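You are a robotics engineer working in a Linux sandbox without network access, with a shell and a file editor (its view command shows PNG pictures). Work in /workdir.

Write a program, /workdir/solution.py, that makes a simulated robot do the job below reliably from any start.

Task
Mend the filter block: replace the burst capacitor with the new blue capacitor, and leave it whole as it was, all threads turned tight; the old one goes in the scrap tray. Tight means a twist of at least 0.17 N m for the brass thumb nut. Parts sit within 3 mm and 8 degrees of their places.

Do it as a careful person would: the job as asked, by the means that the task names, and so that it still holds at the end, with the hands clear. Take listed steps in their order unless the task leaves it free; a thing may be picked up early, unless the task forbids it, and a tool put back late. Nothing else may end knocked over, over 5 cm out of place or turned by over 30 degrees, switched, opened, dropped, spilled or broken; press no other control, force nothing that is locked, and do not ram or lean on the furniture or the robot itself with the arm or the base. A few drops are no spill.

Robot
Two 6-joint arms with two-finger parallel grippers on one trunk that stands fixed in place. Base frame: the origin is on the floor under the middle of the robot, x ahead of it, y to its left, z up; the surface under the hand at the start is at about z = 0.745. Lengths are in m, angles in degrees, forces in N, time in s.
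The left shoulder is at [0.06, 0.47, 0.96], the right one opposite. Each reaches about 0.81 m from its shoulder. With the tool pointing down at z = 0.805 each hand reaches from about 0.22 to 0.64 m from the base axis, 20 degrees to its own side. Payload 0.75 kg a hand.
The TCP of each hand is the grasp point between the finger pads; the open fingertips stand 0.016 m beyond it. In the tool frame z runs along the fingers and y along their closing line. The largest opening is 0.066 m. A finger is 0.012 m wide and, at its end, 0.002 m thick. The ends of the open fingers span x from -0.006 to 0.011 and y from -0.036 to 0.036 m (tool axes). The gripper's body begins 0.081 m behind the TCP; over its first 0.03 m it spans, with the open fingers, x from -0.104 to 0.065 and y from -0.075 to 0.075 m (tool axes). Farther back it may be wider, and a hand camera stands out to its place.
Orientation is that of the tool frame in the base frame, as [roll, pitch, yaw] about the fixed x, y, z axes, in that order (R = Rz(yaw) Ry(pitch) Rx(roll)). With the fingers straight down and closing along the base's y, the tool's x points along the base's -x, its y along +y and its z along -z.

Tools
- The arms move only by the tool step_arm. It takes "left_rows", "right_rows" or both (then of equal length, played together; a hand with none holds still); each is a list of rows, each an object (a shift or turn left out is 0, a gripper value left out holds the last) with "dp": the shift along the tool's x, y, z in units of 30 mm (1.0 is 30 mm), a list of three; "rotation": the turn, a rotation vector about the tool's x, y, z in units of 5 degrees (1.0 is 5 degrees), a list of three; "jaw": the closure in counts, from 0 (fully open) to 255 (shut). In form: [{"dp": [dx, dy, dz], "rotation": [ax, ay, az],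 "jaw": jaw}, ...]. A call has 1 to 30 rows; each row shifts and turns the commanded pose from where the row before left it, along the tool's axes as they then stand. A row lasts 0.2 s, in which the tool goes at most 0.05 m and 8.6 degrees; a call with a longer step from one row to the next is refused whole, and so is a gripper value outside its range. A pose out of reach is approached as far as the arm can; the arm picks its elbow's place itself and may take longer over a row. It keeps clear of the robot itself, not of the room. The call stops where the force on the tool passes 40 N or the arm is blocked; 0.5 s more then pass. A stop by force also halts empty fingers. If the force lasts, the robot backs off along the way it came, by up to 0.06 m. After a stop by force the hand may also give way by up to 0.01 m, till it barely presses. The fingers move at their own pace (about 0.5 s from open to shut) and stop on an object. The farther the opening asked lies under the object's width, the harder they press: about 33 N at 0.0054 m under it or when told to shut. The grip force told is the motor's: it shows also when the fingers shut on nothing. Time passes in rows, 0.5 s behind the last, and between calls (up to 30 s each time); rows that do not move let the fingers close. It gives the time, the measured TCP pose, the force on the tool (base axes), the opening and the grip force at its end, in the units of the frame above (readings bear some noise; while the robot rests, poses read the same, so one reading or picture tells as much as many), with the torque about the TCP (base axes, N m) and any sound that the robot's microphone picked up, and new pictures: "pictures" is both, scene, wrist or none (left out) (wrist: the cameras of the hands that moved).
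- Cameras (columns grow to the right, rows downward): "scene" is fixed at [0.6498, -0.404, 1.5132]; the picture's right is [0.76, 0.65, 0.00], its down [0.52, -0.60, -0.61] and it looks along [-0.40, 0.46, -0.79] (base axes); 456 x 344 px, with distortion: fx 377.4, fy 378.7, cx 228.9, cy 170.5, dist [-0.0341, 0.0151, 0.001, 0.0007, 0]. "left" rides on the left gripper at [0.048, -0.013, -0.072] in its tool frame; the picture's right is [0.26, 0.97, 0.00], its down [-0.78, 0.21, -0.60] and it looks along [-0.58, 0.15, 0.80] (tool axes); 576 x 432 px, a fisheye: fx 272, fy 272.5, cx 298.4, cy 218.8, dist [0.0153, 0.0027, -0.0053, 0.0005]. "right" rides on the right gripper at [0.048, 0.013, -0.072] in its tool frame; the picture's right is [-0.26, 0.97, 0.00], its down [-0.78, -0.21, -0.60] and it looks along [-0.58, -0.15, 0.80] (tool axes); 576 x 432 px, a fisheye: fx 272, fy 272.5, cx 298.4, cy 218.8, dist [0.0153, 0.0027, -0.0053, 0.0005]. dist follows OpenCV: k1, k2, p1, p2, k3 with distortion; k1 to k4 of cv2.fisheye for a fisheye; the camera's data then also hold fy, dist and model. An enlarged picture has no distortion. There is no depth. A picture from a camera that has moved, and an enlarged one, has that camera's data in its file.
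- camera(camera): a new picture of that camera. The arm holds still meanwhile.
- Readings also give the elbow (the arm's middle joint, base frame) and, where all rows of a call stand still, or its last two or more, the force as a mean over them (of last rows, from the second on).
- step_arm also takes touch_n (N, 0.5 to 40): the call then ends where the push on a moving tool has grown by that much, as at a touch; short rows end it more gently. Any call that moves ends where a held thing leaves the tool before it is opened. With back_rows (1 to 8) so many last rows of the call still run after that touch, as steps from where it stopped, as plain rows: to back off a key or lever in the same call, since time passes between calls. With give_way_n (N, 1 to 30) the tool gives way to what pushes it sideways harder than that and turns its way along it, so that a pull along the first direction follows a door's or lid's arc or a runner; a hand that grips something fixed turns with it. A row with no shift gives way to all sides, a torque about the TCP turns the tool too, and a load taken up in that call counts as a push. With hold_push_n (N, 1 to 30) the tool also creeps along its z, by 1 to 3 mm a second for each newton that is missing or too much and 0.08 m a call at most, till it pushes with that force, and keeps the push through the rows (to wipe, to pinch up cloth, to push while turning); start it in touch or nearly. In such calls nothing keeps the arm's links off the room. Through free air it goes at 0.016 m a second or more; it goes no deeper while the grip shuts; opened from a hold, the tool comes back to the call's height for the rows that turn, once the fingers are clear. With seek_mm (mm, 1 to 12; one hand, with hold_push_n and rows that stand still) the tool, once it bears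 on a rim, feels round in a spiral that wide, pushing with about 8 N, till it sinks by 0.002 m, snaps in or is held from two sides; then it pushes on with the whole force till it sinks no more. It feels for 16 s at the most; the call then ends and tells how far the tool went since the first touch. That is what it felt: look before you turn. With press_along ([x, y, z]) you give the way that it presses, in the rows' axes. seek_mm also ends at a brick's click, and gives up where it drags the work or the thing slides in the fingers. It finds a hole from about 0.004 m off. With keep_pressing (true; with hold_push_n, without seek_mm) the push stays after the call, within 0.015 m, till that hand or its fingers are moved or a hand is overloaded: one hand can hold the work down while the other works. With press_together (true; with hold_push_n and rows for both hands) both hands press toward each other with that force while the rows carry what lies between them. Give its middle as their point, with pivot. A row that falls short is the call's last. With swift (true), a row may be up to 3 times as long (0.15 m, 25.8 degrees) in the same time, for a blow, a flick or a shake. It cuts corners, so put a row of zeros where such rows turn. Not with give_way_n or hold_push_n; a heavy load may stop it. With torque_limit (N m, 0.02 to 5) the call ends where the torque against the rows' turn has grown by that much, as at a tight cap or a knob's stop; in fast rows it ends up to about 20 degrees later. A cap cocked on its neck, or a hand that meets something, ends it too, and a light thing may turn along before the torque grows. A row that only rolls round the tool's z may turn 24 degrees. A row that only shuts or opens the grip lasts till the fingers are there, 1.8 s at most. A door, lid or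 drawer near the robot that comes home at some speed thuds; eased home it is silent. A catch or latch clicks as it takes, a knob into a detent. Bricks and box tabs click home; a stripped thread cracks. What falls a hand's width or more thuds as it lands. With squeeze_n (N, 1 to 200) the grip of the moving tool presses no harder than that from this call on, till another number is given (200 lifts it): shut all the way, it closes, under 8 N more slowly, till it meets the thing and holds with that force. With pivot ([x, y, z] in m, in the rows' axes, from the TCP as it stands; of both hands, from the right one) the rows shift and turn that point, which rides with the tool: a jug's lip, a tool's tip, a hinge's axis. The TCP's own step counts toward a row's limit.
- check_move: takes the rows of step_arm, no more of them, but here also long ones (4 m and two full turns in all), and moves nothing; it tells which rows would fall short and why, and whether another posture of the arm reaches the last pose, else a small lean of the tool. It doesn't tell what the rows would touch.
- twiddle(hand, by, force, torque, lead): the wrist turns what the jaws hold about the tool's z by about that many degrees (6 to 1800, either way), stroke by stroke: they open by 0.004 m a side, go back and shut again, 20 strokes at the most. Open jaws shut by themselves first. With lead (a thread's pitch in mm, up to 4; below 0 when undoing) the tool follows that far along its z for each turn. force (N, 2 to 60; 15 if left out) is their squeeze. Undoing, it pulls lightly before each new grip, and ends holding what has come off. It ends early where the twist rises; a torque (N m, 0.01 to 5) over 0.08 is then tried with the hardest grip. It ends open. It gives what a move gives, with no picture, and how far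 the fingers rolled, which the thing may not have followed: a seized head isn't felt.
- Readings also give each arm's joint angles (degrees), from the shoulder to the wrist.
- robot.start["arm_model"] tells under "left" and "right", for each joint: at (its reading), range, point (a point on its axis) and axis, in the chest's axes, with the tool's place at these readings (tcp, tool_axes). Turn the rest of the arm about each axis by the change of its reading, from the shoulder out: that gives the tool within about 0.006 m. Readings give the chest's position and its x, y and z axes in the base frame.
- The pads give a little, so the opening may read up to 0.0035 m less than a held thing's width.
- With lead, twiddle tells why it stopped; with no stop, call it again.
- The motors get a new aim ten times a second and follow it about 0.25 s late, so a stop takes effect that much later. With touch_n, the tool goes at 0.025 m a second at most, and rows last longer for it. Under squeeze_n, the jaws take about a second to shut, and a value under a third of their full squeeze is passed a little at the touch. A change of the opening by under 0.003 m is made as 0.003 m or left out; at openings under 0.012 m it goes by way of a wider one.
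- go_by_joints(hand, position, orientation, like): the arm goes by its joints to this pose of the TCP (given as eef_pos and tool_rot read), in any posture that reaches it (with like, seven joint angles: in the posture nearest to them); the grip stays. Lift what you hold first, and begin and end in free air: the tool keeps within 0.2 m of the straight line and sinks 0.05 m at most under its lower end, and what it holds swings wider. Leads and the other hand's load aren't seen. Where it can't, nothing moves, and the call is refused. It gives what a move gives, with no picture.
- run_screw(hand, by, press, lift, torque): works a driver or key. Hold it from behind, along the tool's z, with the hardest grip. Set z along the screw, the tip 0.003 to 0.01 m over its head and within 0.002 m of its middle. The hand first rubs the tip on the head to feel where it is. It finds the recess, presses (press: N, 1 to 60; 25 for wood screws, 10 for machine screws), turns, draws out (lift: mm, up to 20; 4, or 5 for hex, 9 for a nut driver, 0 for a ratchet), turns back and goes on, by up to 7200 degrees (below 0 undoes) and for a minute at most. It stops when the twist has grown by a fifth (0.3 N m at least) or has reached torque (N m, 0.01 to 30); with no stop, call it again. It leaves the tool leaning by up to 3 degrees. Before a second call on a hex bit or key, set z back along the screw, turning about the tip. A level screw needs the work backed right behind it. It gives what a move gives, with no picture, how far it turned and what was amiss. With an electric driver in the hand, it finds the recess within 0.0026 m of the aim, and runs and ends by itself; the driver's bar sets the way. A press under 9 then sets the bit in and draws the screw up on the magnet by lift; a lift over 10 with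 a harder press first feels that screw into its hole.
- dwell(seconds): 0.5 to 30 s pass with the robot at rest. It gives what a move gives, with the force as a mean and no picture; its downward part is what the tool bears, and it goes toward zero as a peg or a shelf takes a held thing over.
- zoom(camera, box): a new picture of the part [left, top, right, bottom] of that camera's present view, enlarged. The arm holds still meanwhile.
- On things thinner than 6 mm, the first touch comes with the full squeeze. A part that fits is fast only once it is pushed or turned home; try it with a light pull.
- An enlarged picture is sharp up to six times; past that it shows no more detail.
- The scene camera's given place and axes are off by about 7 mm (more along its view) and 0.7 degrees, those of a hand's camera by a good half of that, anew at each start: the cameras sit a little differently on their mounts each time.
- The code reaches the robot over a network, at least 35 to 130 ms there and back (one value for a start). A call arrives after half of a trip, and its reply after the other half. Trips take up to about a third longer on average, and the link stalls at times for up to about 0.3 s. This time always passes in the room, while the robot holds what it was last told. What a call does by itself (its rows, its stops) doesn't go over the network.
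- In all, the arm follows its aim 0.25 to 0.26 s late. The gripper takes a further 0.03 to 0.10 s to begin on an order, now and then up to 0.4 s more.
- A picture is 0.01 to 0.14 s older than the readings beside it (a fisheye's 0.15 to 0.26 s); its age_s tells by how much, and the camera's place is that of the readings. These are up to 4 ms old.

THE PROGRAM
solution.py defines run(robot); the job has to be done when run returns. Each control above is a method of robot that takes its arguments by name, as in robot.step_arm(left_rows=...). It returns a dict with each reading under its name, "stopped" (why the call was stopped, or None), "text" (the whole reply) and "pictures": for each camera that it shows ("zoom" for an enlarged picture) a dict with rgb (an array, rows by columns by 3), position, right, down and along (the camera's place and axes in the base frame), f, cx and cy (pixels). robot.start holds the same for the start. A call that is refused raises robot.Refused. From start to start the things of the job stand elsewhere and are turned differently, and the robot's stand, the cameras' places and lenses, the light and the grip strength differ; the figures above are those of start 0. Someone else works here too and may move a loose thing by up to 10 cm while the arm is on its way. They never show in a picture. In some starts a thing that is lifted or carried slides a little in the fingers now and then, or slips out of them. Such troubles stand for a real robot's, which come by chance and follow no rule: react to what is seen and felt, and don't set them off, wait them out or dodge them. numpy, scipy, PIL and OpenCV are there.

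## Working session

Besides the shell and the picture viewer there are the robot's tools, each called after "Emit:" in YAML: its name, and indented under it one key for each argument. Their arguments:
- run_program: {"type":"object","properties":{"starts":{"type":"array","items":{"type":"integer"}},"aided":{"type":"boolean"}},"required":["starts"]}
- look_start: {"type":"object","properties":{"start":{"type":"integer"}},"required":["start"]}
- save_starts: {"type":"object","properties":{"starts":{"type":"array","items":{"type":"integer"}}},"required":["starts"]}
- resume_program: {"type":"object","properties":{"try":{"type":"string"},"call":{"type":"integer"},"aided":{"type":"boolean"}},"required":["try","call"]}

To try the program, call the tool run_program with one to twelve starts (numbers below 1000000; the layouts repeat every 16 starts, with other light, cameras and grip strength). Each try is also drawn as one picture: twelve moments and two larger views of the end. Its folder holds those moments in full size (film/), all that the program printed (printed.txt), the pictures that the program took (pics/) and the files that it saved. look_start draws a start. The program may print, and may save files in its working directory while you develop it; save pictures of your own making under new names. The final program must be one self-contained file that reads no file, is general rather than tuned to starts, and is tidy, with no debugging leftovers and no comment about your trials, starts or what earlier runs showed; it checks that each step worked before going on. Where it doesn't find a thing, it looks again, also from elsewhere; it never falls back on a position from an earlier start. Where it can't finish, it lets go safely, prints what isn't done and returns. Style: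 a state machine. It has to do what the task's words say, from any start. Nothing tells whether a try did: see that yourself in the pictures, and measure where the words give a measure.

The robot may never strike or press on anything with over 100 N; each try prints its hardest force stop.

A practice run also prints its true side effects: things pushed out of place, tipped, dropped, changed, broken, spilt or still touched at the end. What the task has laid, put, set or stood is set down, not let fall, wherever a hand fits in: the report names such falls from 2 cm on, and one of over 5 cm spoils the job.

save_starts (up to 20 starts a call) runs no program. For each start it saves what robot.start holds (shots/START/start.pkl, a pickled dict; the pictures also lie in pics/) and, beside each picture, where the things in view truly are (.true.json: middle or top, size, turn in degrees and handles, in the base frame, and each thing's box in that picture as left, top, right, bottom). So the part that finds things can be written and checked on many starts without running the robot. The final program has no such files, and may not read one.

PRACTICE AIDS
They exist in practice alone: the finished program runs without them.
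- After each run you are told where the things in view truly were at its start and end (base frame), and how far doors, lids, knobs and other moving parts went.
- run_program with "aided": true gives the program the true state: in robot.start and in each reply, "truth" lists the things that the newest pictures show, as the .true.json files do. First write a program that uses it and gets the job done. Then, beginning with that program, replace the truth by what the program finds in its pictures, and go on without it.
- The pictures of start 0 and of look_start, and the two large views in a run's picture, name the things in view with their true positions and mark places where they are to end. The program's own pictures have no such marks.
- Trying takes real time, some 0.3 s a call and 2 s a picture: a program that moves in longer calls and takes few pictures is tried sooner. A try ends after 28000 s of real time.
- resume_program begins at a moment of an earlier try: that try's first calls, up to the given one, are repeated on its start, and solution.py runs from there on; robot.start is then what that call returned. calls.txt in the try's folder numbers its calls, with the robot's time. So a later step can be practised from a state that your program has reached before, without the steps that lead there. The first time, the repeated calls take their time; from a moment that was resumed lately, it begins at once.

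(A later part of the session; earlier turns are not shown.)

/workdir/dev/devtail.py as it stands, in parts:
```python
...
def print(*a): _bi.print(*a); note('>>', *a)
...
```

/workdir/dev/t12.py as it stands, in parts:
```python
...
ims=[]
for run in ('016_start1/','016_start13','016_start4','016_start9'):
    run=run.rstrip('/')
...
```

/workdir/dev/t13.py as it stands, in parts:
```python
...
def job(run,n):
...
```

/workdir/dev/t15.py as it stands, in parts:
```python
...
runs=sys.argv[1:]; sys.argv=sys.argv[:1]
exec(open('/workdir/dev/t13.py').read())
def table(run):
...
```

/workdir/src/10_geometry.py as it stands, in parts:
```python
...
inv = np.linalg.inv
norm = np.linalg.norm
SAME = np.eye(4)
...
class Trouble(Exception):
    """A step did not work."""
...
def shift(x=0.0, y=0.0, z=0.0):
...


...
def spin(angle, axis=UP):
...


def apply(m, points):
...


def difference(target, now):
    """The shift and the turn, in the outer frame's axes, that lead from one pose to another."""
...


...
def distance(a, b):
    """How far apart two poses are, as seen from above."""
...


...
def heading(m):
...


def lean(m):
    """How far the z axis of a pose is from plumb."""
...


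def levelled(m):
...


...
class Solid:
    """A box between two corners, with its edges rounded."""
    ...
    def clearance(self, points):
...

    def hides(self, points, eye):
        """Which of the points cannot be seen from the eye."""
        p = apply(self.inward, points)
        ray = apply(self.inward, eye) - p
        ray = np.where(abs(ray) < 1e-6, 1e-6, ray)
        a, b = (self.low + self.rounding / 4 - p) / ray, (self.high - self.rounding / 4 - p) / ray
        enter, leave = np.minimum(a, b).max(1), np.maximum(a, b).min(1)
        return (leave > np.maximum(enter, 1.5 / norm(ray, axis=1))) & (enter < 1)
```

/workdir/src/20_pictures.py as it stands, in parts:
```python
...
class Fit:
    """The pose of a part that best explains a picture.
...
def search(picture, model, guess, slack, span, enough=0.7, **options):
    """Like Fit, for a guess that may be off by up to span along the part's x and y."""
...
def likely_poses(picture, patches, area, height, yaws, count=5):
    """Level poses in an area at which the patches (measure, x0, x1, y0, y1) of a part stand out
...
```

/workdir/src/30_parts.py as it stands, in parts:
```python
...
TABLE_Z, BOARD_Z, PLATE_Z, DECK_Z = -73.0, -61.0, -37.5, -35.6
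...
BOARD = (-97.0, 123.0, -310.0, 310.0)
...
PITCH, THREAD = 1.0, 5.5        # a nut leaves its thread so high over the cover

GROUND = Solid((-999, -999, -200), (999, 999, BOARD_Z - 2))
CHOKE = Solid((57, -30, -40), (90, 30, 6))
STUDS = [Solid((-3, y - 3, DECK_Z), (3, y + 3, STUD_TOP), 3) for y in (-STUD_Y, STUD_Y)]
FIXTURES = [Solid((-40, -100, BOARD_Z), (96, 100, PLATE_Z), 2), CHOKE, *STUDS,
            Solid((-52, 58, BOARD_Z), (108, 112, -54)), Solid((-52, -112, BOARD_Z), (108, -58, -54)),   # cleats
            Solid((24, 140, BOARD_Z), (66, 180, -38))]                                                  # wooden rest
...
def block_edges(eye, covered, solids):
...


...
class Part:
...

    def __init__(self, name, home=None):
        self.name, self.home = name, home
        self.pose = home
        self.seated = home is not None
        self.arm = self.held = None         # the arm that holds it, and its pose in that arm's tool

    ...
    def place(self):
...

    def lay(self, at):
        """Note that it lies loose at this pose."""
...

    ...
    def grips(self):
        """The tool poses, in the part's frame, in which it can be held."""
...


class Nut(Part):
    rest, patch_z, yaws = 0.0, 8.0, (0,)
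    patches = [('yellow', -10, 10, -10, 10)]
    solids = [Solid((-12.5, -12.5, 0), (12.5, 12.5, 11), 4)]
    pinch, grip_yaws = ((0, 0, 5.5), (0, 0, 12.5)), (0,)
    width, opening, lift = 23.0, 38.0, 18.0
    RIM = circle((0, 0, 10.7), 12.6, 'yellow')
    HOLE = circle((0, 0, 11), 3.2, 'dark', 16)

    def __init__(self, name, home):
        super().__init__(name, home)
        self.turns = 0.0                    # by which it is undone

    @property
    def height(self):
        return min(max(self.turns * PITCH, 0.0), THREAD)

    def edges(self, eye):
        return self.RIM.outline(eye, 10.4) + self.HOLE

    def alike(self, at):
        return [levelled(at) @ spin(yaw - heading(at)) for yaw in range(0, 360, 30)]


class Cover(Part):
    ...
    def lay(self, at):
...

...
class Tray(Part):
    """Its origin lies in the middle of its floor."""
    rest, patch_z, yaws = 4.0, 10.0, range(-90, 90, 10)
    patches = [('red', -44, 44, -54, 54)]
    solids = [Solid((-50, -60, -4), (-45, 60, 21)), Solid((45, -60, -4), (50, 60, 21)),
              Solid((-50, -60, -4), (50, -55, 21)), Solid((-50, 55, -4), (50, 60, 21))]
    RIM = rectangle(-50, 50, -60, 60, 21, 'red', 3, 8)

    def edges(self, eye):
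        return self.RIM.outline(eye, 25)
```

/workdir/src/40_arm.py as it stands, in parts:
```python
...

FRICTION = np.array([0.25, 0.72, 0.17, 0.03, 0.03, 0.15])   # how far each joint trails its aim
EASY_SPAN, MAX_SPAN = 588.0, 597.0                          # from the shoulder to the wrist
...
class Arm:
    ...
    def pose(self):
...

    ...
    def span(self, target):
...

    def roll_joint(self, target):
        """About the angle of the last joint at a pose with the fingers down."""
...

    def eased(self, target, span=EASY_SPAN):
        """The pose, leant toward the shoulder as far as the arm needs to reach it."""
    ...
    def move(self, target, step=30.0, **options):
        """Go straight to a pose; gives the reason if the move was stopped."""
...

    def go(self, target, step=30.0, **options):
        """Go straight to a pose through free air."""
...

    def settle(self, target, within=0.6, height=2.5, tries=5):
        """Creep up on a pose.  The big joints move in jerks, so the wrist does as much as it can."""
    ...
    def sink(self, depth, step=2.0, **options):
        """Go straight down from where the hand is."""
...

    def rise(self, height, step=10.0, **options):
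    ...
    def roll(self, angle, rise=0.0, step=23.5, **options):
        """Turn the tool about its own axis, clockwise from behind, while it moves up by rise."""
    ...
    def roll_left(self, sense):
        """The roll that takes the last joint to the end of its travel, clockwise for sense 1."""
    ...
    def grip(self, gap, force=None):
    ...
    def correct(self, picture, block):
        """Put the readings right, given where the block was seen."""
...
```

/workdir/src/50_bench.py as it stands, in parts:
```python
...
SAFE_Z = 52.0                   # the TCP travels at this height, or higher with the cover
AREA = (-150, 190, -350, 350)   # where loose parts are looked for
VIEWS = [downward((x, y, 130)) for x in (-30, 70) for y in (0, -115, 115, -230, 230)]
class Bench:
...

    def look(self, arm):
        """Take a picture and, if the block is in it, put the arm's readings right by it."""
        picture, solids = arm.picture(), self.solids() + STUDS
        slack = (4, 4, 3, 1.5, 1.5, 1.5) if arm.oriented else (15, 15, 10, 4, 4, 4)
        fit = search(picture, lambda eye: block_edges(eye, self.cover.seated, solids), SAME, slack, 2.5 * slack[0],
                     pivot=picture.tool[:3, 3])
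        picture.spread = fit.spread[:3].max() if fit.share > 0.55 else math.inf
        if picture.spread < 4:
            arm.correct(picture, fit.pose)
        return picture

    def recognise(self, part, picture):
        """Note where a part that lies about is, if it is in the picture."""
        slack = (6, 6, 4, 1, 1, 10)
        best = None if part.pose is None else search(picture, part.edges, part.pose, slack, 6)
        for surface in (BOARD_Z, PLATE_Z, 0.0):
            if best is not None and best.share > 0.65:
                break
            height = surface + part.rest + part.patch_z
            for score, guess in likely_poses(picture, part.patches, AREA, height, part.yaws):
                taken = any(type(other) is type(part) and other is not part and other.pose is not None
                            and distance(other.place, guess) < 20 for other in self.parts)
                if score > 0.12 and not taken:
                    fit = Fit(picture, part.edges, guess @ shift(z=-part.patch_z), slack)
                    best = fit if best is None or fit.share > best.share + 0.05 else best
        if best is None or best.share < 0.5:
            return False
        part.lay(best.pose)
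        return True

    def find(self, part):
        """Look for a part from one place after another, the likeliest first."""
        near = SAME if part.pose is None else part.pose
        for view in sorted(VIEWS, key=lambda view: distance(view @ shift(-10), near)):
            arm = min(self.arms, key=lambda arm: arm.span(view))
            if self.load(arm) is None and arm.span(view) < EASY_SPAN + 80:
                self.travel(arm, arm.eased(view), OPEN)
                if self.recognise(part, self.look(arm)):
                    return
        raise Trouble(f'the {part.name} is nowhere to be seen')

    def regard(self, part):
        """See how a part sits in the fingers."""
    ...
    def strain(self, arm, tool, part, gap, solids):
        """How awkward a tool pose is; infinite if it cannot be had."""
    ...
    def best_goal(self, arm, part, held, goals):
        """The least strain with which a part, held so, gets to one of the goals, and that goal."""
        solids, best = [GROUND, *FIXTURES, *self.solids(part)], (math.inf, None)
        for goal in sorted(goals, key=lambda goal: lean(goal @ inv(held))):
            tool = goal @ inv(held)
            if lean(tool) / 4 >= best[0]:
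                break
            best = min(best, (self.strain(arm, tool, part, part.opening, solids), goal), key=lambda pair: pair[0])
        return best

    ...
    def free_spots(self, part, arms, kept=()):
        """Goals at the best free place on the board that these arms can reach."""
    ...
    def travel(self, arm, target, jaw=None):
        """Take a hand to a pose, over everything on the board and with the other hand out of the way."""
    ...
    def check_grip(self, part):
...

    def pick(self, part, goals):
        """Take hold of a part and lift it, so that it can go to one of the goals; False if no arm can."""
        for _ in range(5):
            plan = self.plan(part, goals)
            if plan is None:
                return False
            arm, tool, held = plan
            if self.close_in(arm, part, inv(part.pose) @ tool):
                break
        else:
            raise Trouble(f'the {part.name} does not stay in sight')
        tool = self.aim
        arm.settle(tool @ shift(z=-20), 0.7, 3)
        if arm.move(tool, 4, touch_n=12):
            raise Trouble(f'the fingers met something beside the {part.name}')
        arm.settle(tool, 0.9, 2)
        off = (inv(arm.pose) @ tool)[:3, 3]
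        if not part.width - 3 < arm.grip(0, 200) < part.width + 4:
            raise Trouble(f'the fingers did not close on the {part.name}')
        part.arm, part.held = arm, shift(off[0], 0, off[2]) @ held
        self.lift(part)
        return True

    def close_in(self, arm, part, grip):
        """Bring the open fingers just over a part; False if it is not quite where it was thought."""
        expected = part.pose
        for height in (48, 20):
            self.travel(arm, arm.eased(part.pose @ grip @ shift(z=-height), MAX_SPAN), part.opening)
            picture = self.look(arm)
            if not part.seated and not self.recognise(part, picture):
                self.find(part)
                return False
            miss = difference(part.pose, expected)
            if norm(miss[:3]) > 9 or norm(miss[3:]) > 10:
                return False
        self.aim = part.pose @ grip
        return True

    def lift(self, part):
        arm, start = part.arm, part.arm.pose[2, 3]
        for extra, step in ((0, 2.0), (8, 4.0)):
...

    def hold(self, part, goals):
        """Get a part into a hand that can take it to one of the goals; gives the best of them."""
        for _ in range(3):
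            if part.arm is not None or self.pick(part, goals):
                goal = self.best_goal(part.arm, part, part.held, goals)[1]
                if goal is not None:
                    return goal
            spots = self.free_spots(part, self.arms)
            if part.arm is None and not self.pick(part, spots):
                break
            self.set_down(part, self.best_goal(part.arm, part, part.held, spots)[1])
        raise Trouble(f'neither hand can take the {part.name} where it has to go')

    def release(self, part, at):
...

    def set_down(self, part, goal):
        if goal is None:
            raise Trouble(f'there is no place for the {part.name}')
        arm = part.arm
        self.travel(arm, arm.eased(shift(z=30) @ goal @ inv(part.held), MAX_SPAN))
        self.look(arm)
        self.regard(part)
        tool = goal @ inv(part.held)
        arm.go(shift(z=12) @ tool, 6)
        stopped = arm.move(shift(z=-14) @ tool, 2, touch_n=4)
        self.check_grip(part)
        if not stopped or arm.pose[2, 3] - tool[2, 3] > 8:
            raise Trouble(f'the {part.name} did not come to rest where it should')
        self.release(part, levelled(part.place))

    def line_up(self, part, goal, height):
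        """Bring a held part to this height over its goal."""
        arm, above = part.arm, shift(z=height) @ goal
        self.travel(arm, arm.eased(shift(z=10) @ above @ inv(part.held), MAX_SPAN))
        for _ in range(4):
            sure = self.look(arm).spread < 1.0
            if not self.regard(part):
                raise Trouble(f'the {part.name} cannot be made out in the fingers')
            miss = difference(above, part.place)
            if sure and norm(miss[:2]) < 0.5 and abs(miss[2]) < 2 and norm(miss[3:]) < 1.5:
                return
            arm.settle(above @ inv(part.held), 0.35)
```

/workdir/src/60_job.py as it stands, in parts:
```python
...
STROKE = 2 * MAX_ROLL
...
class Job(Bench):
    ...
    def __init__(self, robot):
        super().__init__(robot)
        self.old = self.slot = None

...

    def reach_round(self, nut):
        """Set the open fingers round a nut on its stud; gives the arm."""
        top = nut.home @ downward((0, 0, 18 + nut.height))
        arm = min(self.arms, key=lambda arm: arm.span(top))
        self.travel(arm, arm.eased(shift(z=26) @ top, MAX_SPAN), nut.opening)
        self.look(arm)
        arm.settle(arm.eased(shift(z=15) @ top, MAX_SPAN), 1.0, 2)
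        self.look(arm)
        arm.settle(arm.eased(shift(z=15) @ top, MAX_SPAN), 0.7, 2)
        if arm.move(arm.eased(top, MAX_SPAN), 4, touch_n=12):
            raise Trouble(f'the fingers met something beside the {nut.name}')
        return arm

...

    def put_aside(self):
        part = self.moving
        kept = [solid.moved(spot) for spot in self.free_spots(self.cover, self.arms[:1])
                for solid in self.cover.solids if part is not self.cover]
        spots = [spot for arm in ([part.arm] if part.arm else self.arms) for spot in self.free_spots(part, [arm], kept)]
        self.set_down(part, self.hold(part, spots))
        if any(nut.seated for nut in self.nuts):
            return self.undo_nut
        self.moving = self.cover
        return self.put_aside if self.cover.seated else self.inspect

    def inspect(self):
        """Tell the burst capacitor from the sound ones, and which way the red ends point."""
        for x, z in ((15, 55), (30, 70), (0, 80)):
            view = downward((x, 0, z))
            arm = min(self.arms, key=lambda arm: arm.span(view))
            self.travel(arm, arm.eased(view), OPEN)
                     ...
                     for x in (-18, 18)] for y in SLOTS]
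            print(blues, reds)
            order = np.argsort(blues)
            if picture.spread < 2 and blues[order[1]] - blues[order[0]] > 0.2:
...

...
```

```bash
cd /workdir && cat runs/020_start13/steps.txt | tr -s ' ' | sed 's/\] \[.*/]/'; echo; grep -v settle runs/020_start6/steps.txt | tr -s ' '; grep -c settle runs/020_start6/steps.txt
```

```text
left 425 30 span 582 go [ 1.81 -1.04 -0.8 0.4 -0.1 0. ]
 settle [ 0.61 -1.74 1.2 0.2 0.2 -0.1 ]
 settle [-0.19 0.56 0.1 0.9 0.5 -0.1 ]
 settle [-0.39 1.26 -0.6 1. 0.6 -0.01]
 settle [-0.39 0.16 -0.6 0.8 0.6 -0. ]
 DOWN [ 1.5 -1.5 3.4 -0.4 -0.3 0. ]
left 425 30 span 585 go [-2.06 1.91 -1. 0.1 -0. -0. ]
 settle [ 0.34 -0.59 0.4 0.1 0.1 -0.1 ]
 settle [-0.26 -0.39 -0.4 0.2 0.3 0. ]
 DOWN [ 1.3 -1.5 2.7 -0.4 -0.4 0. ]
left 375 94 span 504 go [-4.91 2.01 -4.2 0.2 0.7 -0. ]
 settle [ 0.79 0.01 0.5 0.3 -0.3 0. ]
 settle [ 1.79 -0.89 0.7 0.1 -0.4 0.1 ]
 settle [-0.41 -1.29 0.8 0.1 0.2 -0.1 ]
 settle [ 0.19 0.81 0.9 0.8 0.2 -0.1 ]
 settle [ 0.09 -0.09 0.7 0.6 0.3 0.1 ]
 DOWN [ 1.1 -0.8 2.3 -0.4 -0.4 0. ]
left 375 94 span 502 go [-3.83 2.24 -3.3 0.3 0.3 -0.5 ]
 settle [ 0.07 -0.66 0.6 0.2 -0.1 -0.2 ]
 settle [ 0.27 -0.76 0.6 0.2 -0.1 -0.1 ]
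 settle [ 0.57 -0.96 0.5 0.2 -0.2 -0.1 ]
 settle [-0.23 1.24 -0.3 0.8 0.1 0.4 ]
 settle [-0.03 0.44 -0.6 0.6 0.1 0.3 ]
 DOWN [ 1.5 -1.7 1.9 -0.3 -0.3 -0.1]
left 375 194 span 434 go [-2.33 0.81 -7.3 0.4 0.7 -0. ]
 settle [-0.93 0.31 1.9 0.5 0.6 -0. ]
 settle [ 3.17 -1.19 1.9 0.1 -0.6 0.1 ]
 settle [ 0.27 0.21 -1.3 0.2 -0.1 0. ]
 DOWN [-0. 0.1 2.1 -0.2 -0.2 -0. ]
left 375 194 span 433 go [-1.46 0.41 -5. 0.3 0.3 -0.1 ]
 settle [ 0.64 0.31 2. 0.2 0.1 -0.1 ]
 settle [ 1.14 0.31 1.1 0.3 0. -0. ]
 settle [-0.46 -0.59 -0.1 -0.1 0.3 -0.1 ]
 settle [-0.46 -0.29 -0.3 -0.1 0.3 -0.1 ]
 settle [-0.56 -0.19 -0.4 -0. 0.3 -0. ]
 settle [ 0.74 0.61 -0.7 0.2 -0.1 -0. ]
 DOWN [ 0.3 0.2 1.5 -0.1 -0.1 0.1]
right 425 -34 span 578 go [ 2.27 -1.77 -0.6 -0.3 0. -0.5 ]
 settle [ 1.97 1.03 3.8 0.6 0.2 -0. ]
 settle [-1.53 -0.87 -5.1 0.2 1. -0. ]
 settle [-0.73 -0.47 -0.5 0.2 1. -0. ]
 settle [ 1.17 1.43 2.2 0.7 0.5 -0. ]
 settle [-0.73 -0.87 -3.4 0.2 0.9 -0. ]
 settle [-1.13 -1.57 -1.7 -0. 1.1 0. ]
 DOWN [ 1.4 1. 5.3 0.4 -0.5 -0.11]
right 425 -34 span 580 go [-2.84 0. -1.6 -0.3 0.1 0.1 ]
 settle [-0.34 0. 1.1 -0.7 -0.1 0.2 ]
 DOWN [ 1.2 0.1 0.5 0.1 -0.1 0. ]
right 375 -84 span 510 go [-0.98 -2.32 -4.6 -0.2 0.1 -0.4 ]
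 settle [-0.38 -1.62 0.7 -0.3 0.2 0.1 ]
 settle [1.02 1.28 0.7 0.5 0. 0.1 ]
 settle [ 0.02 0.08 0.6 0. 0.4 -0. ]
 DOWN [ 0.9 0.9 3.1 0.5 -0.4 -0. ]
right 375 -84 span 509 go [-2.64 -3.69 -3.4 -0.2 0.1 -0. ]
 settle [ 1.26 1.11 2.5 0.6 -0.4 0.1 ]
 settle [ 0.06 -0.59 -1.1 -0.1 0.1 0.1 ]
 settle [ 0.06 -0.69 -2.1 -0.1 0.2 -0. ]
 settle [ 0.26 0.01 -0.7 -0.1 0.2 -0. ]
 DOWN [0.6 2.3 2.6 0.4 0.1 0. ]

left 425 30 span 582 go [ 0.81 -0.54 -1.8 0.3 0. 0.4 ]
 DOWN [ 0.1 0.4 2.9 -0.2 -0.1 0.1]
left 425 30 span 585 go [-2.56 -0.09 -1.2 0.2 0.3 0.1 ]
 DOWN [ 1. -0.6 5.1 -0.4 -0.3 -0. ]
left 375 94 span 504 go [-2.41 -0.19 -2.8 -0. 0.1 0.3 ]
 DOWN [ 0.2 0.3 2.1 -0.2 -0.2 0.1]
left 375 94 span 502 go [-1.63 1.54 -3.7 0.5 0.5 -0.3 ]
 DOWN [ 0.8 -0.7 0.2 -0.1 -0.2 0.1]
left 375 194 span 434 go [-2.73 2.81 -5.3 0.4 0.5 0.1 ]
 DOWN [ 1.1 -0.9 1.7 0. 0.1 -0. ]
left 375 194 span 433 go [-1.96 3.21 -5.3 0.6 0.5 0.1 ]
 DOWN [ 1.4 -0.9 1.3 -0.1 -0. 0. ]
right 425 -34 span 579 go [-2.13 0.63 -0. -0.3 0.1 -0.2 ]
 DOWN [ 1.8 1.9 5. 0.6 -0.5 0. ]
right 425 -34 span 580 go [-1.44 0.3 -2.3 -0.5 0.2 0.4 ]
 DOWN [ 0.2 -0.1 4.9 0.1 -0.1 -0. ]
right 375 -84 span 511 go [-2.28 -0.02 -5.5 -0.5 0.6 -0.1 ]
 DOWN [ 1.3 1.5 3.6 0.4 -0.3 -0.1]
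right 375 -84 span 510 go [-2.94 -1.59 -4.9 -0.6 0.4 0.3 ]
 DOWN [-0. -0.4 1.6 0. 0. -0.1]
43
```

```bash
cd /workdir && cat > dev/t16.py <<'E'
import sys
runs_=sys.argv[1:]; sys.argv=sys.argv[:1]
exec(open('/workdir/dev/t15.py').read())
import shutil
D=[[] for _ in range(6)]
for run in runs_:
    if not glob.glob(f'/workdir/runs/{run}/snap_0.pkl'): shutil.copy('/workdir/runs/016_start13/snap_0.pkl',f'/workdir/runs/{run}/snap_0.pkl')
    T=table(run)
    for name,rows in T.items():
        for a,b in zip(rows[3:],rows[4:]):
            if b['stop'] or a['stop'] or abs(b['dc'][:3]).max()>6: continue
            for j in range(6):
                if min(abs(a['dq'][j]),abs(b['dq'][j]))>0.15:
                    D[j].append((np.sign(a['dq'][j]),np.sign(b['dq'][j]),b['dc'][j]-b['dq'][j],a['n'],b['n'],b['span'],abs(a['dc'][:3]).max()))
for j in range(6):
    d=np.array(D[j])
    if not len(d): continue
    for tag,m in (('after fast',d[:,6]>2.5),('after slow',d[:,6]<=2.5)):
        s=f'{j} {tag}: '
        for sa,sb in ((1,1),(-1,-1),(-1,1),(1,-1)):
            v=d[m&(d[:,0]==sa)&(d[:,1]==sb),2]*sb
            s+=f'({sa:+d}{sb:+d}) {v.mean():5.2f}±{v.std():.2f} n={len(v):2d}  ' if len(v) else f'({sa:+d}{sb:+d}) -  '
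        print(s)
E
python3 dev/t16.py 019_start13 020_start13 019_start6 020_start6
```

```text
0 after fast: (+1+1) -  (-1-1) -0.14±0.09 n= 4  (-1+1) -  (+1-1) -  
0 after slow: (+1+1) -  (-1-1) -0.23±0.00 n= 1  (-1+1)  0.36±0.00 n= 1  (+1-1) -  
1 after fast: (+1+1) -0.16±0.27 n=29  (-1-1) -0.22±0.27 n= 5  (-1+1) -  (+1-1)  1.28±0.39 n= 3  
1 after slow: (+1+1) -0.20±0.21 n=17  (-1-1) -  (-1+1) -  (+1-1)  1.36±0.35 n=21  
2 after fast: (+1+1) -0.89±0.56 n= 3  (-1-1) -0.59±0.39 n=14  (-1+1)  1.00±0.42 n=10  (+1-1)  1.22±0.88 n= 8  
2 after slow: (+1+1) -0.26±0.54 n=22  (-1-1) -0.33±0.27 n= 9  (-1+1)  0.74±0.74 n=18  (+1-1)  0.52±0.51 n=32  
3 after fast: (+1+1) -0.16±0.08 n= 3  (-1-1) -0.16±0.17 n= 6  (-1+1)  0.08±0.00 n= 1  (+1-1) -0.07±0.13 n= 5  
3 after slow: (+1+1) -0.21±0.08 n= 6  (-1-1) -0.21±0.08 n= 2  (-1+1)  0.07±0.15 n=10  (+1-1)  0.02±0.12 n=16  
4 after fast: (+1+1) -  (-1-1) -0.32±0.01 n= 2  (-1+1)  0.52±0.49 n=11  (+1-1)  0.33±0.30 n=27  
4 after slow: (+1+1) -0.29±0.17 n=10  (-1-1) -0.15±0.42 n=36  (-1+1) -0.01±0.41 n=52  (+1-1)  0.04±0.45 n=26  
5 after fast: (+1+1) -  (-1-1) -0.18±0.19 n= 7  (-1+1)  0.26±0.14 n= 5  (+1-1) -  
5 after slow: (+1+1) -0.33±0.05 n= 2  (-1-1) -0.51±0.23 n= 2  (-1+1)  0.32±0.11 n=11  (+1-1)  0.32±0.21 n=12  
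```

```bash
cd /workdir && cat > dev/t17.py <<'E'
import sys
sys.argv=sys.argv[:1]
exec(open('/workdir/dev/t15.py').read())
import shutil
for run in ('017_start13','017_start6'):
    shutil.copy('/workdir/runs/016_start13/snap_0.pkl',f'/workdir/runs/{run}/snap_0.pkl')
A=table('017_start13')['left']; B=table('017_start6')['left']
for a,b in list(zip(A,B))[2:100]:
    print(a['i'], 'dc4 %5.2f'%a['dc'][4], 'e2 %5.2f e4 %5.2f'%(a['e'][2],a['e'][4]), 'tau2 %5.2f'%a['tau'][2],'| e2 %5.2f e4 %5.2f'%(b['e'][2],b['e'][4]),'tau2 %5.2f'%b['tau'][2])
E
python3 dev/t17.py
```

```text
4 dc4  0.00 e2 -0.73 e4  0.19 tau2 -1.16 | e2  1.43 e4  3.73 tau2 -1.68
5 dc4  0.00 e2 -0.63 e4  0.19 tau2 -1.43 | e2  1.43 e4  3.73 tau2 -1.66
6 dc4  0.00 e2 -0.63 e4  0.19 tau2 -1.65 | e2  1.53 e4  3.73 tau2 -1.31
7 dc4  0.00 e2 -0.63 e4  0.19 tau2 -1.66 | e2  1.53 e4  3.73 tau2 -1.00
8 dc4 -0.17 e2 -0.28 e4  0.02 tau2 -1.46 | e2  1.87 e4  3.57 tau2 -1.28
9 dc4 -0.16 e2  0.06 e4 -0.04 tau2  0.06 | e2  2.20 e4  3.42 tau2 -1.03
10 dc4 -0.16 e2  0.41 e4 -0.21 tau2  0.35 | e2  2.63 e4  3.27 tau2 -1.02
11 dc4 -0.16 e2  0.34 e4 -0.07 tau2  0.78 | e2  2.86 e4  3.21 tau2  0.17
12 dc4 -0.16 e2  0.68 e4 -0.13 tau2  1.23 | e2  3.19 e4  3.16 tau2  0.35
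13 dc4 -0.16 e2  0.51 e4 -0.08 tau2  1.20 | e2  3.01 e4  3.32 tau2  0.79
14 dc4 -0.16 e2  0.84 e4 -0.24 tau2  1.06 | e2  2.62 e4  3.47 tau2  1.08
15 dc4 -0.15 e2  0.46 e4 -0.09 tau2  1.38 | e2  2.24 e4  3.62 tau2  1.30
16 dc4 -0.15 e2  0.69 e4 -0.15 tau2  1.29 | e2  2.55 e4  3.48 tau2  0.67
17 dc4 -0.15 e2  0.81 e4 -0.30 tau2  1.36 | e2  2.86 e4  3.34 tau2  0.72
18 dc4 -0.15 e2  0.92 e4 -0.25 tau2  1.41 | e2  2.47 e4  3.70 tau2  1.21
19 dc4 -0.15 e2  0.74 e4 -0.20 tau2  1.47 | e2  2.77 e4  3.56 tau2  1.41
20 dc4 -0.15 e2  0.95 e4 -0.24 tau2  1.95 | e2  2.77 e4  3.52 tau2  1.57
21 dc4 -0.15 e2  1.26 e4 -0.39 tau2  1.56 | e2  2.87 e4  3.48 tau2  1.51
22 dc4  0.15 e2  0.95 e4 -0.24 tau2  1.38 | e2  2.57 e4  3.62 tau2  1.44
23 dc4  0.15 e2  0.64 e4 -0.10 tau2  1.57 | e2  2.27 e4  3.76 tau2  1.75
24 dc4  0.15 e2  0.32 e4 -0.15 tau2  0.10 | e2  1.97 e4  3.90 tau2  1.53
25 dc4  0.15 e2  0.01 e4  0.00 tau2 -0.45 | e2  1.66 e4  3.84 tau2 -0.70
26 dc4  0.15 e2 -0.01 e4 -0.05 tau2 -1.16 | e2  1.45 e4  3.88 tau2 -0.88
27 dc4  0.15 e2 -0.24 e4  0.11 tau2 -0.60 | e2  1.44 e4  3.92 tau2 -0.99
28 dc4  0.15 e2 -0.06 e4 -0.04 tau2 -1.19 | e2  1.92 e4  3.57 tau2 -1.28
29 dc4  0.16 e2 -0.39 e4  0.12 tau2 -1.10 | e2  1.81 e4  3.62 tau2 -1.16
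30 dc4  0.16 e2 -0.22 e4  0.07 tau2 -1.30 | e2  1.89 e4  3.56 tau2 -0.99
31 dc4  0.16 e2 -0.26 e4  0.03 tau2 -1.41 | e2  1.66 e4  3.71 tau2 -1.01
32 dc4  0.16 e2 -0.19 e4 -0.01 tau2 -1.31 | e2  1.93 e4  3.57 tau2 -1.41
33 dc4  0.16 e2 -0.44 e4  0.16 tau2 -1.22 | e2  1.90 e4  3.62 tau2 -1.71
34 dc4  0.16 e2 -0.08 e4  0.02 tau2 -1.40 | e2  1.87 e4  3.57 tau2 -1.55
35 dc4  0.17 e2 -0.03 e4 -0.01 tau2 -1.71 | e2  1.93 e4  3.63 tau2 -1.61
36 dc4 -0.25 e2  0.28 e4 -0.37 tau2 -1.49 | e2  2.33 e4  3.34 tau2 -0.45
37 dc4 -0.25 e2  0.50 e4 -0.42 tau2 -0.80 | e2  2.62 e4  3.25 tau2 -0.57
38 dc4 -0.25 e2  0.71 e4 -0.57 tau2 -1.20 | e2  2.71 e4  3.47 tau2  0.59
39 dc4 -0.25 e2  0.91 e4 -0.31 tau2  0.63 | e2  2.79 e4  3.48 tau2  0.49
40 dc4 -0.25 e2  1.11 e4 -0.46 tau2  0.41 | e2  3.06 e4  3.10 tau2 -0.88
41 dc4 -0.24 e2  1.11 e4 -0.40 tau2  0.25 | e2  3.33 e4  3.02 tau2 -0.09
42 dc4 -0.24 e2  1.10 e4 -0.45 tau2  0.56 | e2  3.60 e4  2.84 tau2 -0.16
43 dc4 -0.24 e2  1.19 e4 -0.59 tau2 -0.03 | e2  3.76 e4  2.87 tau2 -0.29
44 dc4 -0.24 e2  0.78 e4 -0.23 tau2 -0.04 | e2  3.12 e4  3.19 tau2  0.40
45 dc4 -0.24 e2  0.96 e4 -0.36 tau2  0.10 | e2  3.38 e4  3.12 tau2  0.10
46 dc4 -0.24 e2  0.64 e4 -0.20 tau2  0.11 | e2  3.63 e4  2.85 tau2  0.23
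47 dc4 -0.23 e2  0.81 e4 -0.33 tau2  0.08 | e2  3.17 e4  3.18 tau2  0.90
48 dc4 -0.23 e2  0.38 e4 -0.07 tau2  0.31 | e2  3.41 e4  2.92 tau2 -0.20
49 dc4 -0.23 e2  0.55 e4 -0.20 tau2  0.57 | e2  3.55 e4  3.06 tau2  0.58
50 dc4 -0.23 e2  0.62 e4 -0.13 tau2  0.43 | e2  3.59 e4  2.99 tau2  0.36
51 dc4 -0.23 e2  0.48 e4 -0.05 tau2  0.35 | e2  3.52 e4  3.03 tau2  0.63
52 dc4  0.23 e2  0.32 e4 -0.03 tau2 -0.95 | e2  3.29 e4  3.29 tau2  0.26
53 dc4  0.23 e2  0.15 e4  0.00 tau2 -0.84 | e2  3.05 e4  3.16 tau2 -1.23
54 dc4  0.23 e2 -0.02 e4 -0.07 tau2 -0.86 | e2  2.81 e4  3.22 tau2 -1.40
55 dc4  0.23 e2  0.11 e4 -0.13 tau2 -1.23 | e2  2.77 e4  3.18 tau2 -0.94
56 dc4  0.23 e2 -0.06 e4 -0.10 tau2 -1.64 | e2  2.63 e4  3.25 tau2 -0.95
57 dc4  0.24 e2 -0.24 e4  0.04 tau2 -0.92 | e2  2.38 e4  3.52 tau2 -0.74
58 dc4  0.24 e2 -0.32 e4  0.17 tau2 -0.79 | e2  2.12 e4  3.39 tau2 -1.02
59 dc4  0.24 e2 -0.51 e4  0.31 tau2 -0.49 | e2  2.56 e4  3.27 tau2 -1.14
60 dc4  0.24 e2 -0.20 e4  0.05 tau2 -1.03 | e2  2.30 e4  3.54 tau2 -0.56
61 dc4  0.24 e2 -0.09 e4 -0.00 tau2 -0.63 | e2  2.13 e4  3.52 tau2 -1.28
62 dc4  0.24 e2 -0.29 e4  0.24 tau2 -0.52 | e2  2.56 e4  3.30 tau2 -1.14
63 dc4  0.25 e2 -0.49 e4  0.19 tau2 -0.79 | e2  2.89 e4  3.08 tau2 -0.78
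64 dc4  0.25 e2 -0.59 e4  0.23 tau2 -0.91 | e2  2.61 e4  3.27 tau2 -1.22
65 dc4  0.25 e2 -0.20 e4 -0.02 tau2 -0.54 | e2  2.72 e4  3.15 tau2 -0.94
66 dc4  0.25 e2 -0.22 e4  0.03 tau2 -1.20 | e2  2.43 e4  3.34 tau2 -0.79
67 dc4  0.25 e2 -0.13 e4  0.09 tau2 -0.85 | e2  2.13 e4  3.53 tau2 -0.58
68 dc4 -0.00 e2 -0.13 e4  0.09 tau2  0.02 | e2  2.13 e4  3.53 tau2  0.15
69 dc4 -0.00 e2 -0.13 e4 -0.02 tau2 -0.62 | e2  2.13 e4  3.63 tau2  0.49
70 dc4 -0.00 e2 -0.02 e4 -0.02 tau2 -1.10 | e2  2.13 e4  3.53 tau2 -0.34
71 dc4 -0.00 e2 -0.02 e4 -0.02 tau2 -0.42 | e2  2.13 e4  3.53 tau2  0.58
72 dc4 -0.00 e2 -0.02 e4  0.08 tau2  0.92 | e2  2.23 e4  3.53 tau2 -0.66
73 dc4 -0.00 e2 -0.02 e4  0.08 tau2  0.36 | e2  2.52 e4  3.33 tau2 -1.30
74 dc4 -0.00 e2 -0.02 e4  0.08 tau2 -0.65 | e2  2.52 e4  3.33 tau2 -0.56
75 dc4 -0.00 e2 -0.02 e4  0.18 tau2  0.52 | e2  2.52 e4  3.43 tau2 -0.45
76 dc4 -0.00 e2 -0.02 e4  0.18 tau2  0.29 | e2  2.51 e4  3.43 tau2 -0.39
77 dc4  0.00 e2 -0.02 e4  0.18 tau2 -0.24 | e2  2.51 e4  3.44 tau2 -0.17
78 dc4  0.00 e2 -0.02 e4  0.18 tau2 -0.35 | e2  2.60 e4  3.44 tau2 -0.13
79 dc4  0.00 e2 -0.02 e4  0.08 tau2 -0.39 | e2  2.60 e4  3.44 tau2 -0.40
80 dc4  0.00 e2 -0.02 e4  0.08 tau2 -0.11 | e2  2.59 e4  3.24 tau2 -0.92
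81 dc4  0.00 e2  0.07 e4  0.08 tau2 -0.30 | e2  2.58 e4  3.34 tau2 -0.06
82 dc4 -0.00 e2  0.08 e4  0.08 tau2 -0.32 | e2  2.59 e4  3.34 tau2 -0.20
83 dc4 -0.00 e2  0.08 e4  0.08 tau2  0.63 | e2  2.60 e4  3.34 tau2 -0.87
84 dc4 -0.00 e2  0.08 e4  0.08 tau2 -0.12 | e2  2.60 e4  3.44 tau2  0.36
85 dc4 -0.00 e2  0.08 e4  0.08 tau2  0.30 | e2  2.61 e4  3.44 tau2  0.11
86 dc4 -0.00 e2  0.08 e4 -0.12 tau2 -1.22 | e2  2.61 e4  3.43 tau2 -0.11
87 dc4  0.00 e2  0.08 e4 -0.12 tau2 -1.12 | e2  2.62 e4  3.43 tau2  0.18
88 dc4  0.00 e2  0.08 e4  0.18 tau2  1.03 | e2  2.62 e4  3.43 tau2 -0.26
89 dc4  0.00 e2  0.08 e4  0.18 tau2 -0.07 | e2  2.62 e4  3.43 tau2  0.20
90 dc4  0.00 e2  0.08 e4  0.18 tau2 -0.06 | e2  2.63 e4  3.43 tau2 -0.44
91 dc4  0.00 e2  0.08 e4  0.08 tau2 -0.44 | e2  2.63 e4  3.43 tau2 -0.39
92 dc4  0.00 e2  0.08 e4 -0.02 tau2 -0.46 | e2  2.63 e4  3.43 tau2 -0.22
93 dc4  0.00 e2  0.17 e4 -0.02 tau2 -0.17 | e2  2.63 e4  3.43 tau2 -0.13
94 dc4  0.00 e2  0.17 e4 -0.01 tau2 -0.40 | e2  2.63 e4  3.43 tau2  0.01
95 dc4  0.00 e2  0.17 e4 -0.21 tau2 -1.07 | e2  2.53 e4  3.53 tau2  0.89
96 dc4 -3.23 e2  1.64 e4 -0.94 tau2  0.38 | e2  3.80 e4  2.83 tau2  0.31
97 dc4 -1.51 e2  0.80 e4 -0.45 tau2  0.54 | e2  3.80 e4  2.91 tau2  0.38
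98 dc4  4.74 e2 -0.23 e4 -0.11 tau2 -0.64 | e2  1.03 e4  4.03 tau2 -0.69
99 dc4 -3.23 e2  0.64 e4 -0.44 tau2  0.95 | e2  3.10 e4  3.23 tau2  0.83
100 dc4 -1.51 e2  0.80 e4 -0.55 tau2  0.57 | e2  3.30 e4  3.11 tau2  0.68
101 dc4  4.74 e2 -0.43 e4 -0.11 tau2 -0.60 | e2  0.53 e4  4.23 tau2 -0.14
```

```bash
cd /workdir && python3 - <<'E'
def sub(p,a,b,n=1):
    s=open(p).read(); assert s.count(a)>=1,(p,a); open(p,'w').write(s.replace(a,b) if n==0 else s.replace(a,b,n))
def cut(p,a,b,new):
    s=open(p).read(); i=s.index(a); j=s.index(b,i); open(p,'w').write(s[:i]+new+s[j:])
sub('src/40_arm.py',"[0.25, 0.72, 0.17, 0.03, 0.03, 0.15]","[0.25, 0.72, 0.28, 0.05, 0.13, 0.15]")
P='src/30_parts.py'
sub(P,"GROUND = Solid((-999, -999, -200), (999, 999, BOARD_Z - 2))","GROUND = [Solid((-999, -999, -200), (999, 999, TABLE_Z)), Solid((*BOARD[::2], -200), (*BOARD[1::2], BOARD_Z))]")
sub(P,"pinch, grip_yaws = ((0, 0, 5.5), (0, 0, 12.5)), (0,)","pinch, grip_yaws = ((0, 0, 5.5), (0, 0, 14)), (0,)")
sub(P,"""    def __init__(self, name, home=None):
        self.name, self.home = name, home
""","""    twists = (0,)                           # the turns that its patches leave in doubt

    def __init__(self, name, home=None):
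        self.name, self.home = name, home
""")
sub(P,"""    rest, patch_z, yaws = 4.0, 10.0, range(-90, 90, 10)
""","""    rest, patch_z, yaws, twists = 4.0, 10.0, range(-90, 90, 10), (0, 90)
""")
sub('src/10_geometry.py',"""    def hides(self""","""    def top_at(self, place):
        \"\"\"The height of its top, if it lies under or over this place.\"\"\"
        top = apply(self.frame, (self.low + self.high) / 2)[2] + (self.high[2] - self.low[2]) / 2
        return top if self.clearance([*place[:2], top - self.rounding - 0.5]) < 0 else -math.inf

    def hides(self""")
B='src/50_bench.py'
sub(B,"AREA = (-150, 190, -350, 350)","AREA = (-200, 220, -380, 380)")
sub(B,"[GROUND, *FIXTURES","[*GROUND, *FIXTURES",0)
cut(B,"    def recognise(","    def find(",'''    def support(self, part, at):
        """The height of what a part would lie on at this pose."""
        return max(solid.top_at(at[:3, 3]) for solid in (*GROUND, *FIXTURES, *self.solids(part)))

    def recognise(self, part, picture):
        """Note where a part that lies about is, if it is in the picture."""
        slack = (6, 6, min(1 + picture.spread, 4), 1, 1, 10)
        best = None if part.pose is None else search(picture, part.edges, part.pose, slack, 6)
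        for surface in (BOARD_Z, PLATE_Z, TABLE_Z, 0.0):
            if best is not None and best.share > 0.7:
                break
            height = surface + part.rest + part.patch_z
            for score, guess in likely_poses(picture, part.patches, AREA, height, part.yaws):
                taken = any(type(other) is type(part) and other is not part and other.pose is not None
                            and distance(other.place, guess) < 20 for other in self.parts)
                if score > 0.12 and not taken and abs(self.support(part, guess) - surface) < 7:
                    for twist in part.twists:
                        fit = Fit(picture, part.edges, guess @ shift(z=-part.patch_z) @ spin(twist), slack)
                        best = fit if best is None or fit.share > best.share + 0.05 else best
        if best is None or best.share < 0.5:
            return False
        part.lay(best.pose)
        return True

''')
cut(B,"    def pick(","    def hold(",'''    def pick(self, part, goals):
        """Take hold of a part and lift it, so that it can go to one of the goals; False if no arm can."""
        for _ in range(5):
            plan = self.plan(part, goals)
            if plan is None:
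                return False
            arm, tool, held = plan
            tool = self.close_in(arm, part, inv(part.pose) @ tool)
            if tool is not None:
                break
        else:
            raise Trouble(f'the {part.name} does not stay in sight')
        self.enclose(arm, part, tool, 20)
        off = (inv(arm.pose) @ tool)[:3, 3]
        self.take(arm, part, 200)
        part.arm, part.held = arm, shift(off[0], 0, off[2]) @ held
        self.lift(part)
        return True

    def close_in(self, arm, part, grip):
        """Bring the open fingers just over a part.  Gives the tool pose for the grip, or None if the
        part is not quite where it was thought."""
        expected = part.pose
        for height in (48, 24):
            self.travel(arm, arm.eased(part.pose @ grip @ shift(z=-height), MAX_SPAN), part.opening)
            picture = self.look(arm, part.seated)
            if not part.seated and not self.recognise(part, picture):
                self.find(part)
                return None
            miss = difference(part.pose, expected)
            if norm(miss[:3]) > 9 or norm(miss[3:]) > 10:
                return None
        return part.pose @ grip

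    def enclose(self, arm, part, tool, height):
        """Bring the open fingers round a part, from this height along their own direction."""
        arm.settle(tool @ shift(z=-height), 1.0, 4.0, 3)
        for _ in range(3):
            left = (inv(arm.pose) @ tool)[2, 3]
            if left < 1.5 or arm.move(tool, 3, touch_n=8, rest=1):
                break
        if (inv(arm.pose) @ tool)[2, 3] > 4:
            raise Trouble(f'the fingers met something beside the {part.name}')
        arm.settle(tool, 1.3, 2.5, 2)

    def take(self, arm, part, force):
        if not part.width - 3 < arm.grip(0, force) < part.width + 4:
            raise Trouble(f'the fingers did not close on the {part.name}')

    def lift(self, part):
        arm, start = part.arm, part.arm.pose[2, 3]
        for _ in range(3):
            left = start + part.lift - arm.pose[2, 3]
            if left < 3 or arm.rise(left + 4, 2.5):
                break
        if arm.pose[2, 3] < start + part.lift / 2:
            arm.go(arm.pose)
            part.arm = None
            raise Trouble(f'the {part.name} does not come away')
        part.seated = False
        self.check_grip(part)

''')
cut(B,"    def look(","    def support(",'''    def look(self, arm, needed=False):
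        """Take a picture and, if the block is in it, put the arm's readings right by it."""
        picture, solids = arm.picture(), self.solids() + STUDS
        slacks = [(4, 4, 3, 1.5, 1.5, 1.5)] * arm.oriented + [(15, 15, 10, 4, 4, 4)] * (needed or not arm.oriented)
        for slack in slacks:
            fit = search(picture, lambda eye: block_edges(eye, self.cover.seated, solids), SAME, slack,
                         2.5 * slack[0], pivot=picture.tool[:3, 3])
            picture.spread = fit.spread[:3].max() if fit.share > 0.55 else math.inf
            if picture.spread < 4:
                arm.correct(picture, fit.pose)
                return picture
        if needed:
            raise Trouble(f'the {arm.name} camera cannot make out the block')
        return picture

''')
s=open(B).read(); s=s[:s.index("    def set_down(")]+'''    def set_down(self, part, goal):
        if goal is None:
            raise Trouble(f'there is no place for the {part.name}')
        arm = part.arm
        self.travel(arm, arm.eased(shift(z=26) @ goal @ inv(part.held), MAX_SPAN))
        self.look(arm)
        self.regard(part)
        tool = arm.eased(goal @ inv(part.held), MAX_SPAN)
        arm.settle(arm.eased(shift(z=14) @ tool, MAX_SPAN), 3.0, 6.0, 2)
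        for force in (4, 7):
            stopped = arm.sink(arm.pose[2, 3] - tool[2, 3] + 20, touch_n=force)
            self.check_grip(part)
            if stopped and arm.pose[2, 3] - tool[2, 3] < 7:
                return self.release(part, levelled(part.place))
        raise Trouble(f'the {part.name} did not come to rest where it should')

    def line_up(self, part, goal, height, within):
        """Bring a held part to this height over its goal."""
        arm, above = part.arm, shift(z=height) @ goal
        self.travel(arm, arm.eased(shift(z=8) @ above @ inv(part.held), MAX_SPAN))
        for _ in range(3):
            self.look(arm)
            if not self.regard(part):
                raise Trouble(f'the {part.name} cannot be made out in the fingers')
            miss = difference(above, part.place)
            if norm(miss[:2]) < 1.3 * within and abs(miss[2]) < 3 and norm(miss[3:]) < 2:
                return
            arm.settle(above @ inv(part.held), within)
'''
open(B,'w').write(s)
J='src/60_job.py'
cut(J,"    def reach_round(","    def put_aside(",'''    def nut_grip(self, arm, nut, yaw):
        return arm.eased(nut.home @ shift(z=nut.height) @ spin(yaw) @ nut.grips()[0], MAX_SPAN)

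    def reach_round(self, nut, sense):
        """Set the open fingers round a nut on its stud, wound back for a stroke; gives the arm."""
        arm = min(self.arms, key=lambda arm: arm.span(nut.home @ nut.grips()[0]))
        for height in (30, 16):
            self.travel(arm, arm.eased(shift(z=height) @ self.nut_grip(arm, nut, 0), MAX_SPAN), nut.opening)
            self.look(arm, True)
        arm.roll(arm.roll_left(-sense))
        self.enclose(arm, nut, self.nut_grip(arm, nut, heading(arm.pose) - 180), 14)
        return arm

    def regrip(self, arm, nut, sense, force):
        """Take a fresh hold of a nut, with the wrist wound back for a stroke in this sense."""
        if arm.gap < nut.opening - 5:
            arm.grip(nut.opening)
            arm.settle(self.nut_grip(arm, nut, heading(arm.pose) - 180), 2.0, 2.5, 2)
            if arm.roll(arm.roll_left(-sense), torque_limit=0.3):
                raise Trouble(f'the fingers met something beside the {nut.name}')
            arm.settle(self.nut_grip(arm, nut, heading(arm.pose) - 180), 1.3, 2.5, 2)
        self.take(arm, nut, force)

    def undo_nut(self):
        nut = self.moving = next(nut for nut in self.nuts if nut.seated)
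        arm = self.reach_round(nut, -1)
        for _ in range(12):
            self.regrip(arm, nut, -1, 30)
            before = nut.height
            nut.turns += STROKE / 360
            if arm.roll(-STROKE, nut.height - before):
                raise Trouble(f'the {nut.name} does not turn')
            if nut.turns * PITCH > THREAD + 0.5:
                start = arm.pose[2, 3]
                arm.rise(nut.lift, 2, touch_n=6)
                if arm.pose[2, 3] > start + 8:
                    nut.arm, nut.held, nut.seated = arm, inv(nut.grips()[0]), False
                    return self.put_aside
                arm.go(arm.pose)
        raise Trouble(f'the {nut.name} does not come off')

''')
sub(J,"self.old = self.slot = None","self.old = self.slot = self.moving = None")
sub(J,"            print(blues, reds)\n","")
E
cat > dev/t18.py <<'E'
import sys
A=sys.argv[1:]; sys.argv=sys.argv[:1]
exec(open('/workdir/dev/t13.py').read())
J=job('016_start4',126); c=J.cover
for p in J.parts: print(p.name, None if p.pose is None else p.pose[:3,3])
for a in J.arms:
    sp=J.free_spots(c,[a]); print(a.name,'err',a.error,[(s[:3,3],heading(s)) for s in sp])
    solids=[*GROUND,*FIXTURES,*J.solids(c)]
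    for g in c.grips():
        t=c.pose@g; print('  ',round(lean(t)),round(heading(t)),'span',round(a.span(t)),round(a.span(shift(z=30)@t)),'roll',round(a.roll_joint(t)),'strain',round(J.strain(a,t,c,66,solids),1), [round(J.best_goal(a,c,inv(g),sp)[0],1)] if sp else '')
E
python3 dev/t18.py
```

```text
left nut [-26.54 160.87 -59.91]
right nut [ -74.29 -154.48  -61.34]
cover [0. 0. 0.]
capacitor [  0. -38. -21.]
capacitor [  0.   0. -21.]
capacitor [  0.  38. -21.]
new capacitor [-13.7  236.22 -51.18]
scrap tray [  26.76 -226.25  -63.4 ]
left err [-2.92  6.42  0.49 -0.79  0.    0.21] []
   0 90 span 617 621 roll -36 strain inf 
   6 90 span 600 603 roll -38 strain inf 
   6 90 span 634 638 roll -35 strain inf 
   12 90 span 582 586 roll -39 strain 4.9 
   12 90 span 652 655 roll -34 strain inf 
   18 90 span 566 569 roll -40 strain 4.9 
   18 90 span 669 671 roll -33 strain inf 
   0 -90 span 614 617 roll 143 strain inf 
   6 -90 span 631 635 roll 144 strain inf 
   6 -90 span 596 600 roll 142 strain inf 
   12 -90 span 649 652 roll 146 strain inf 
   12 -90 span 579 583 roll 141 strain 5.1 
   18 -90 span 666 668 roll 147 strain inf 
   18 -90 span 563 566 roll 139 strain 5.9 
right err [ 0.69  9.13 -0.82  0.87  1.22  0.41] []
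   0 90 span 577 581 roll 141 strain 1.6 
   6 90 span 594 597 roll 143 strain inf 
   6 90 span 560 564 roll 140 strain 2.9 
   12 90 span 611 614 roll 144 strain inf 
   12 90 span 543 547 roll 138 strain 4.4 
   18 90 span 628 631 roll 145 strain inf 
   18 90 span 527 531 roll 137 strain 5.9 
   0 -90 span 580 584 roll -39 strain 1.3 
   6 -90 span 563 567 roll -40 strain 1.9 
   6 -90 span 597 601 roll -37 strain inf 
   12 -90 span 546 550 roll -41 strain 3.4 
   12 -90 span 614 617 roll -36 strain inf 
   18 -90 span 530 534 roll -43 strain 4.9 
   18 -90 span 631 634 roll -35 strain inf 
```

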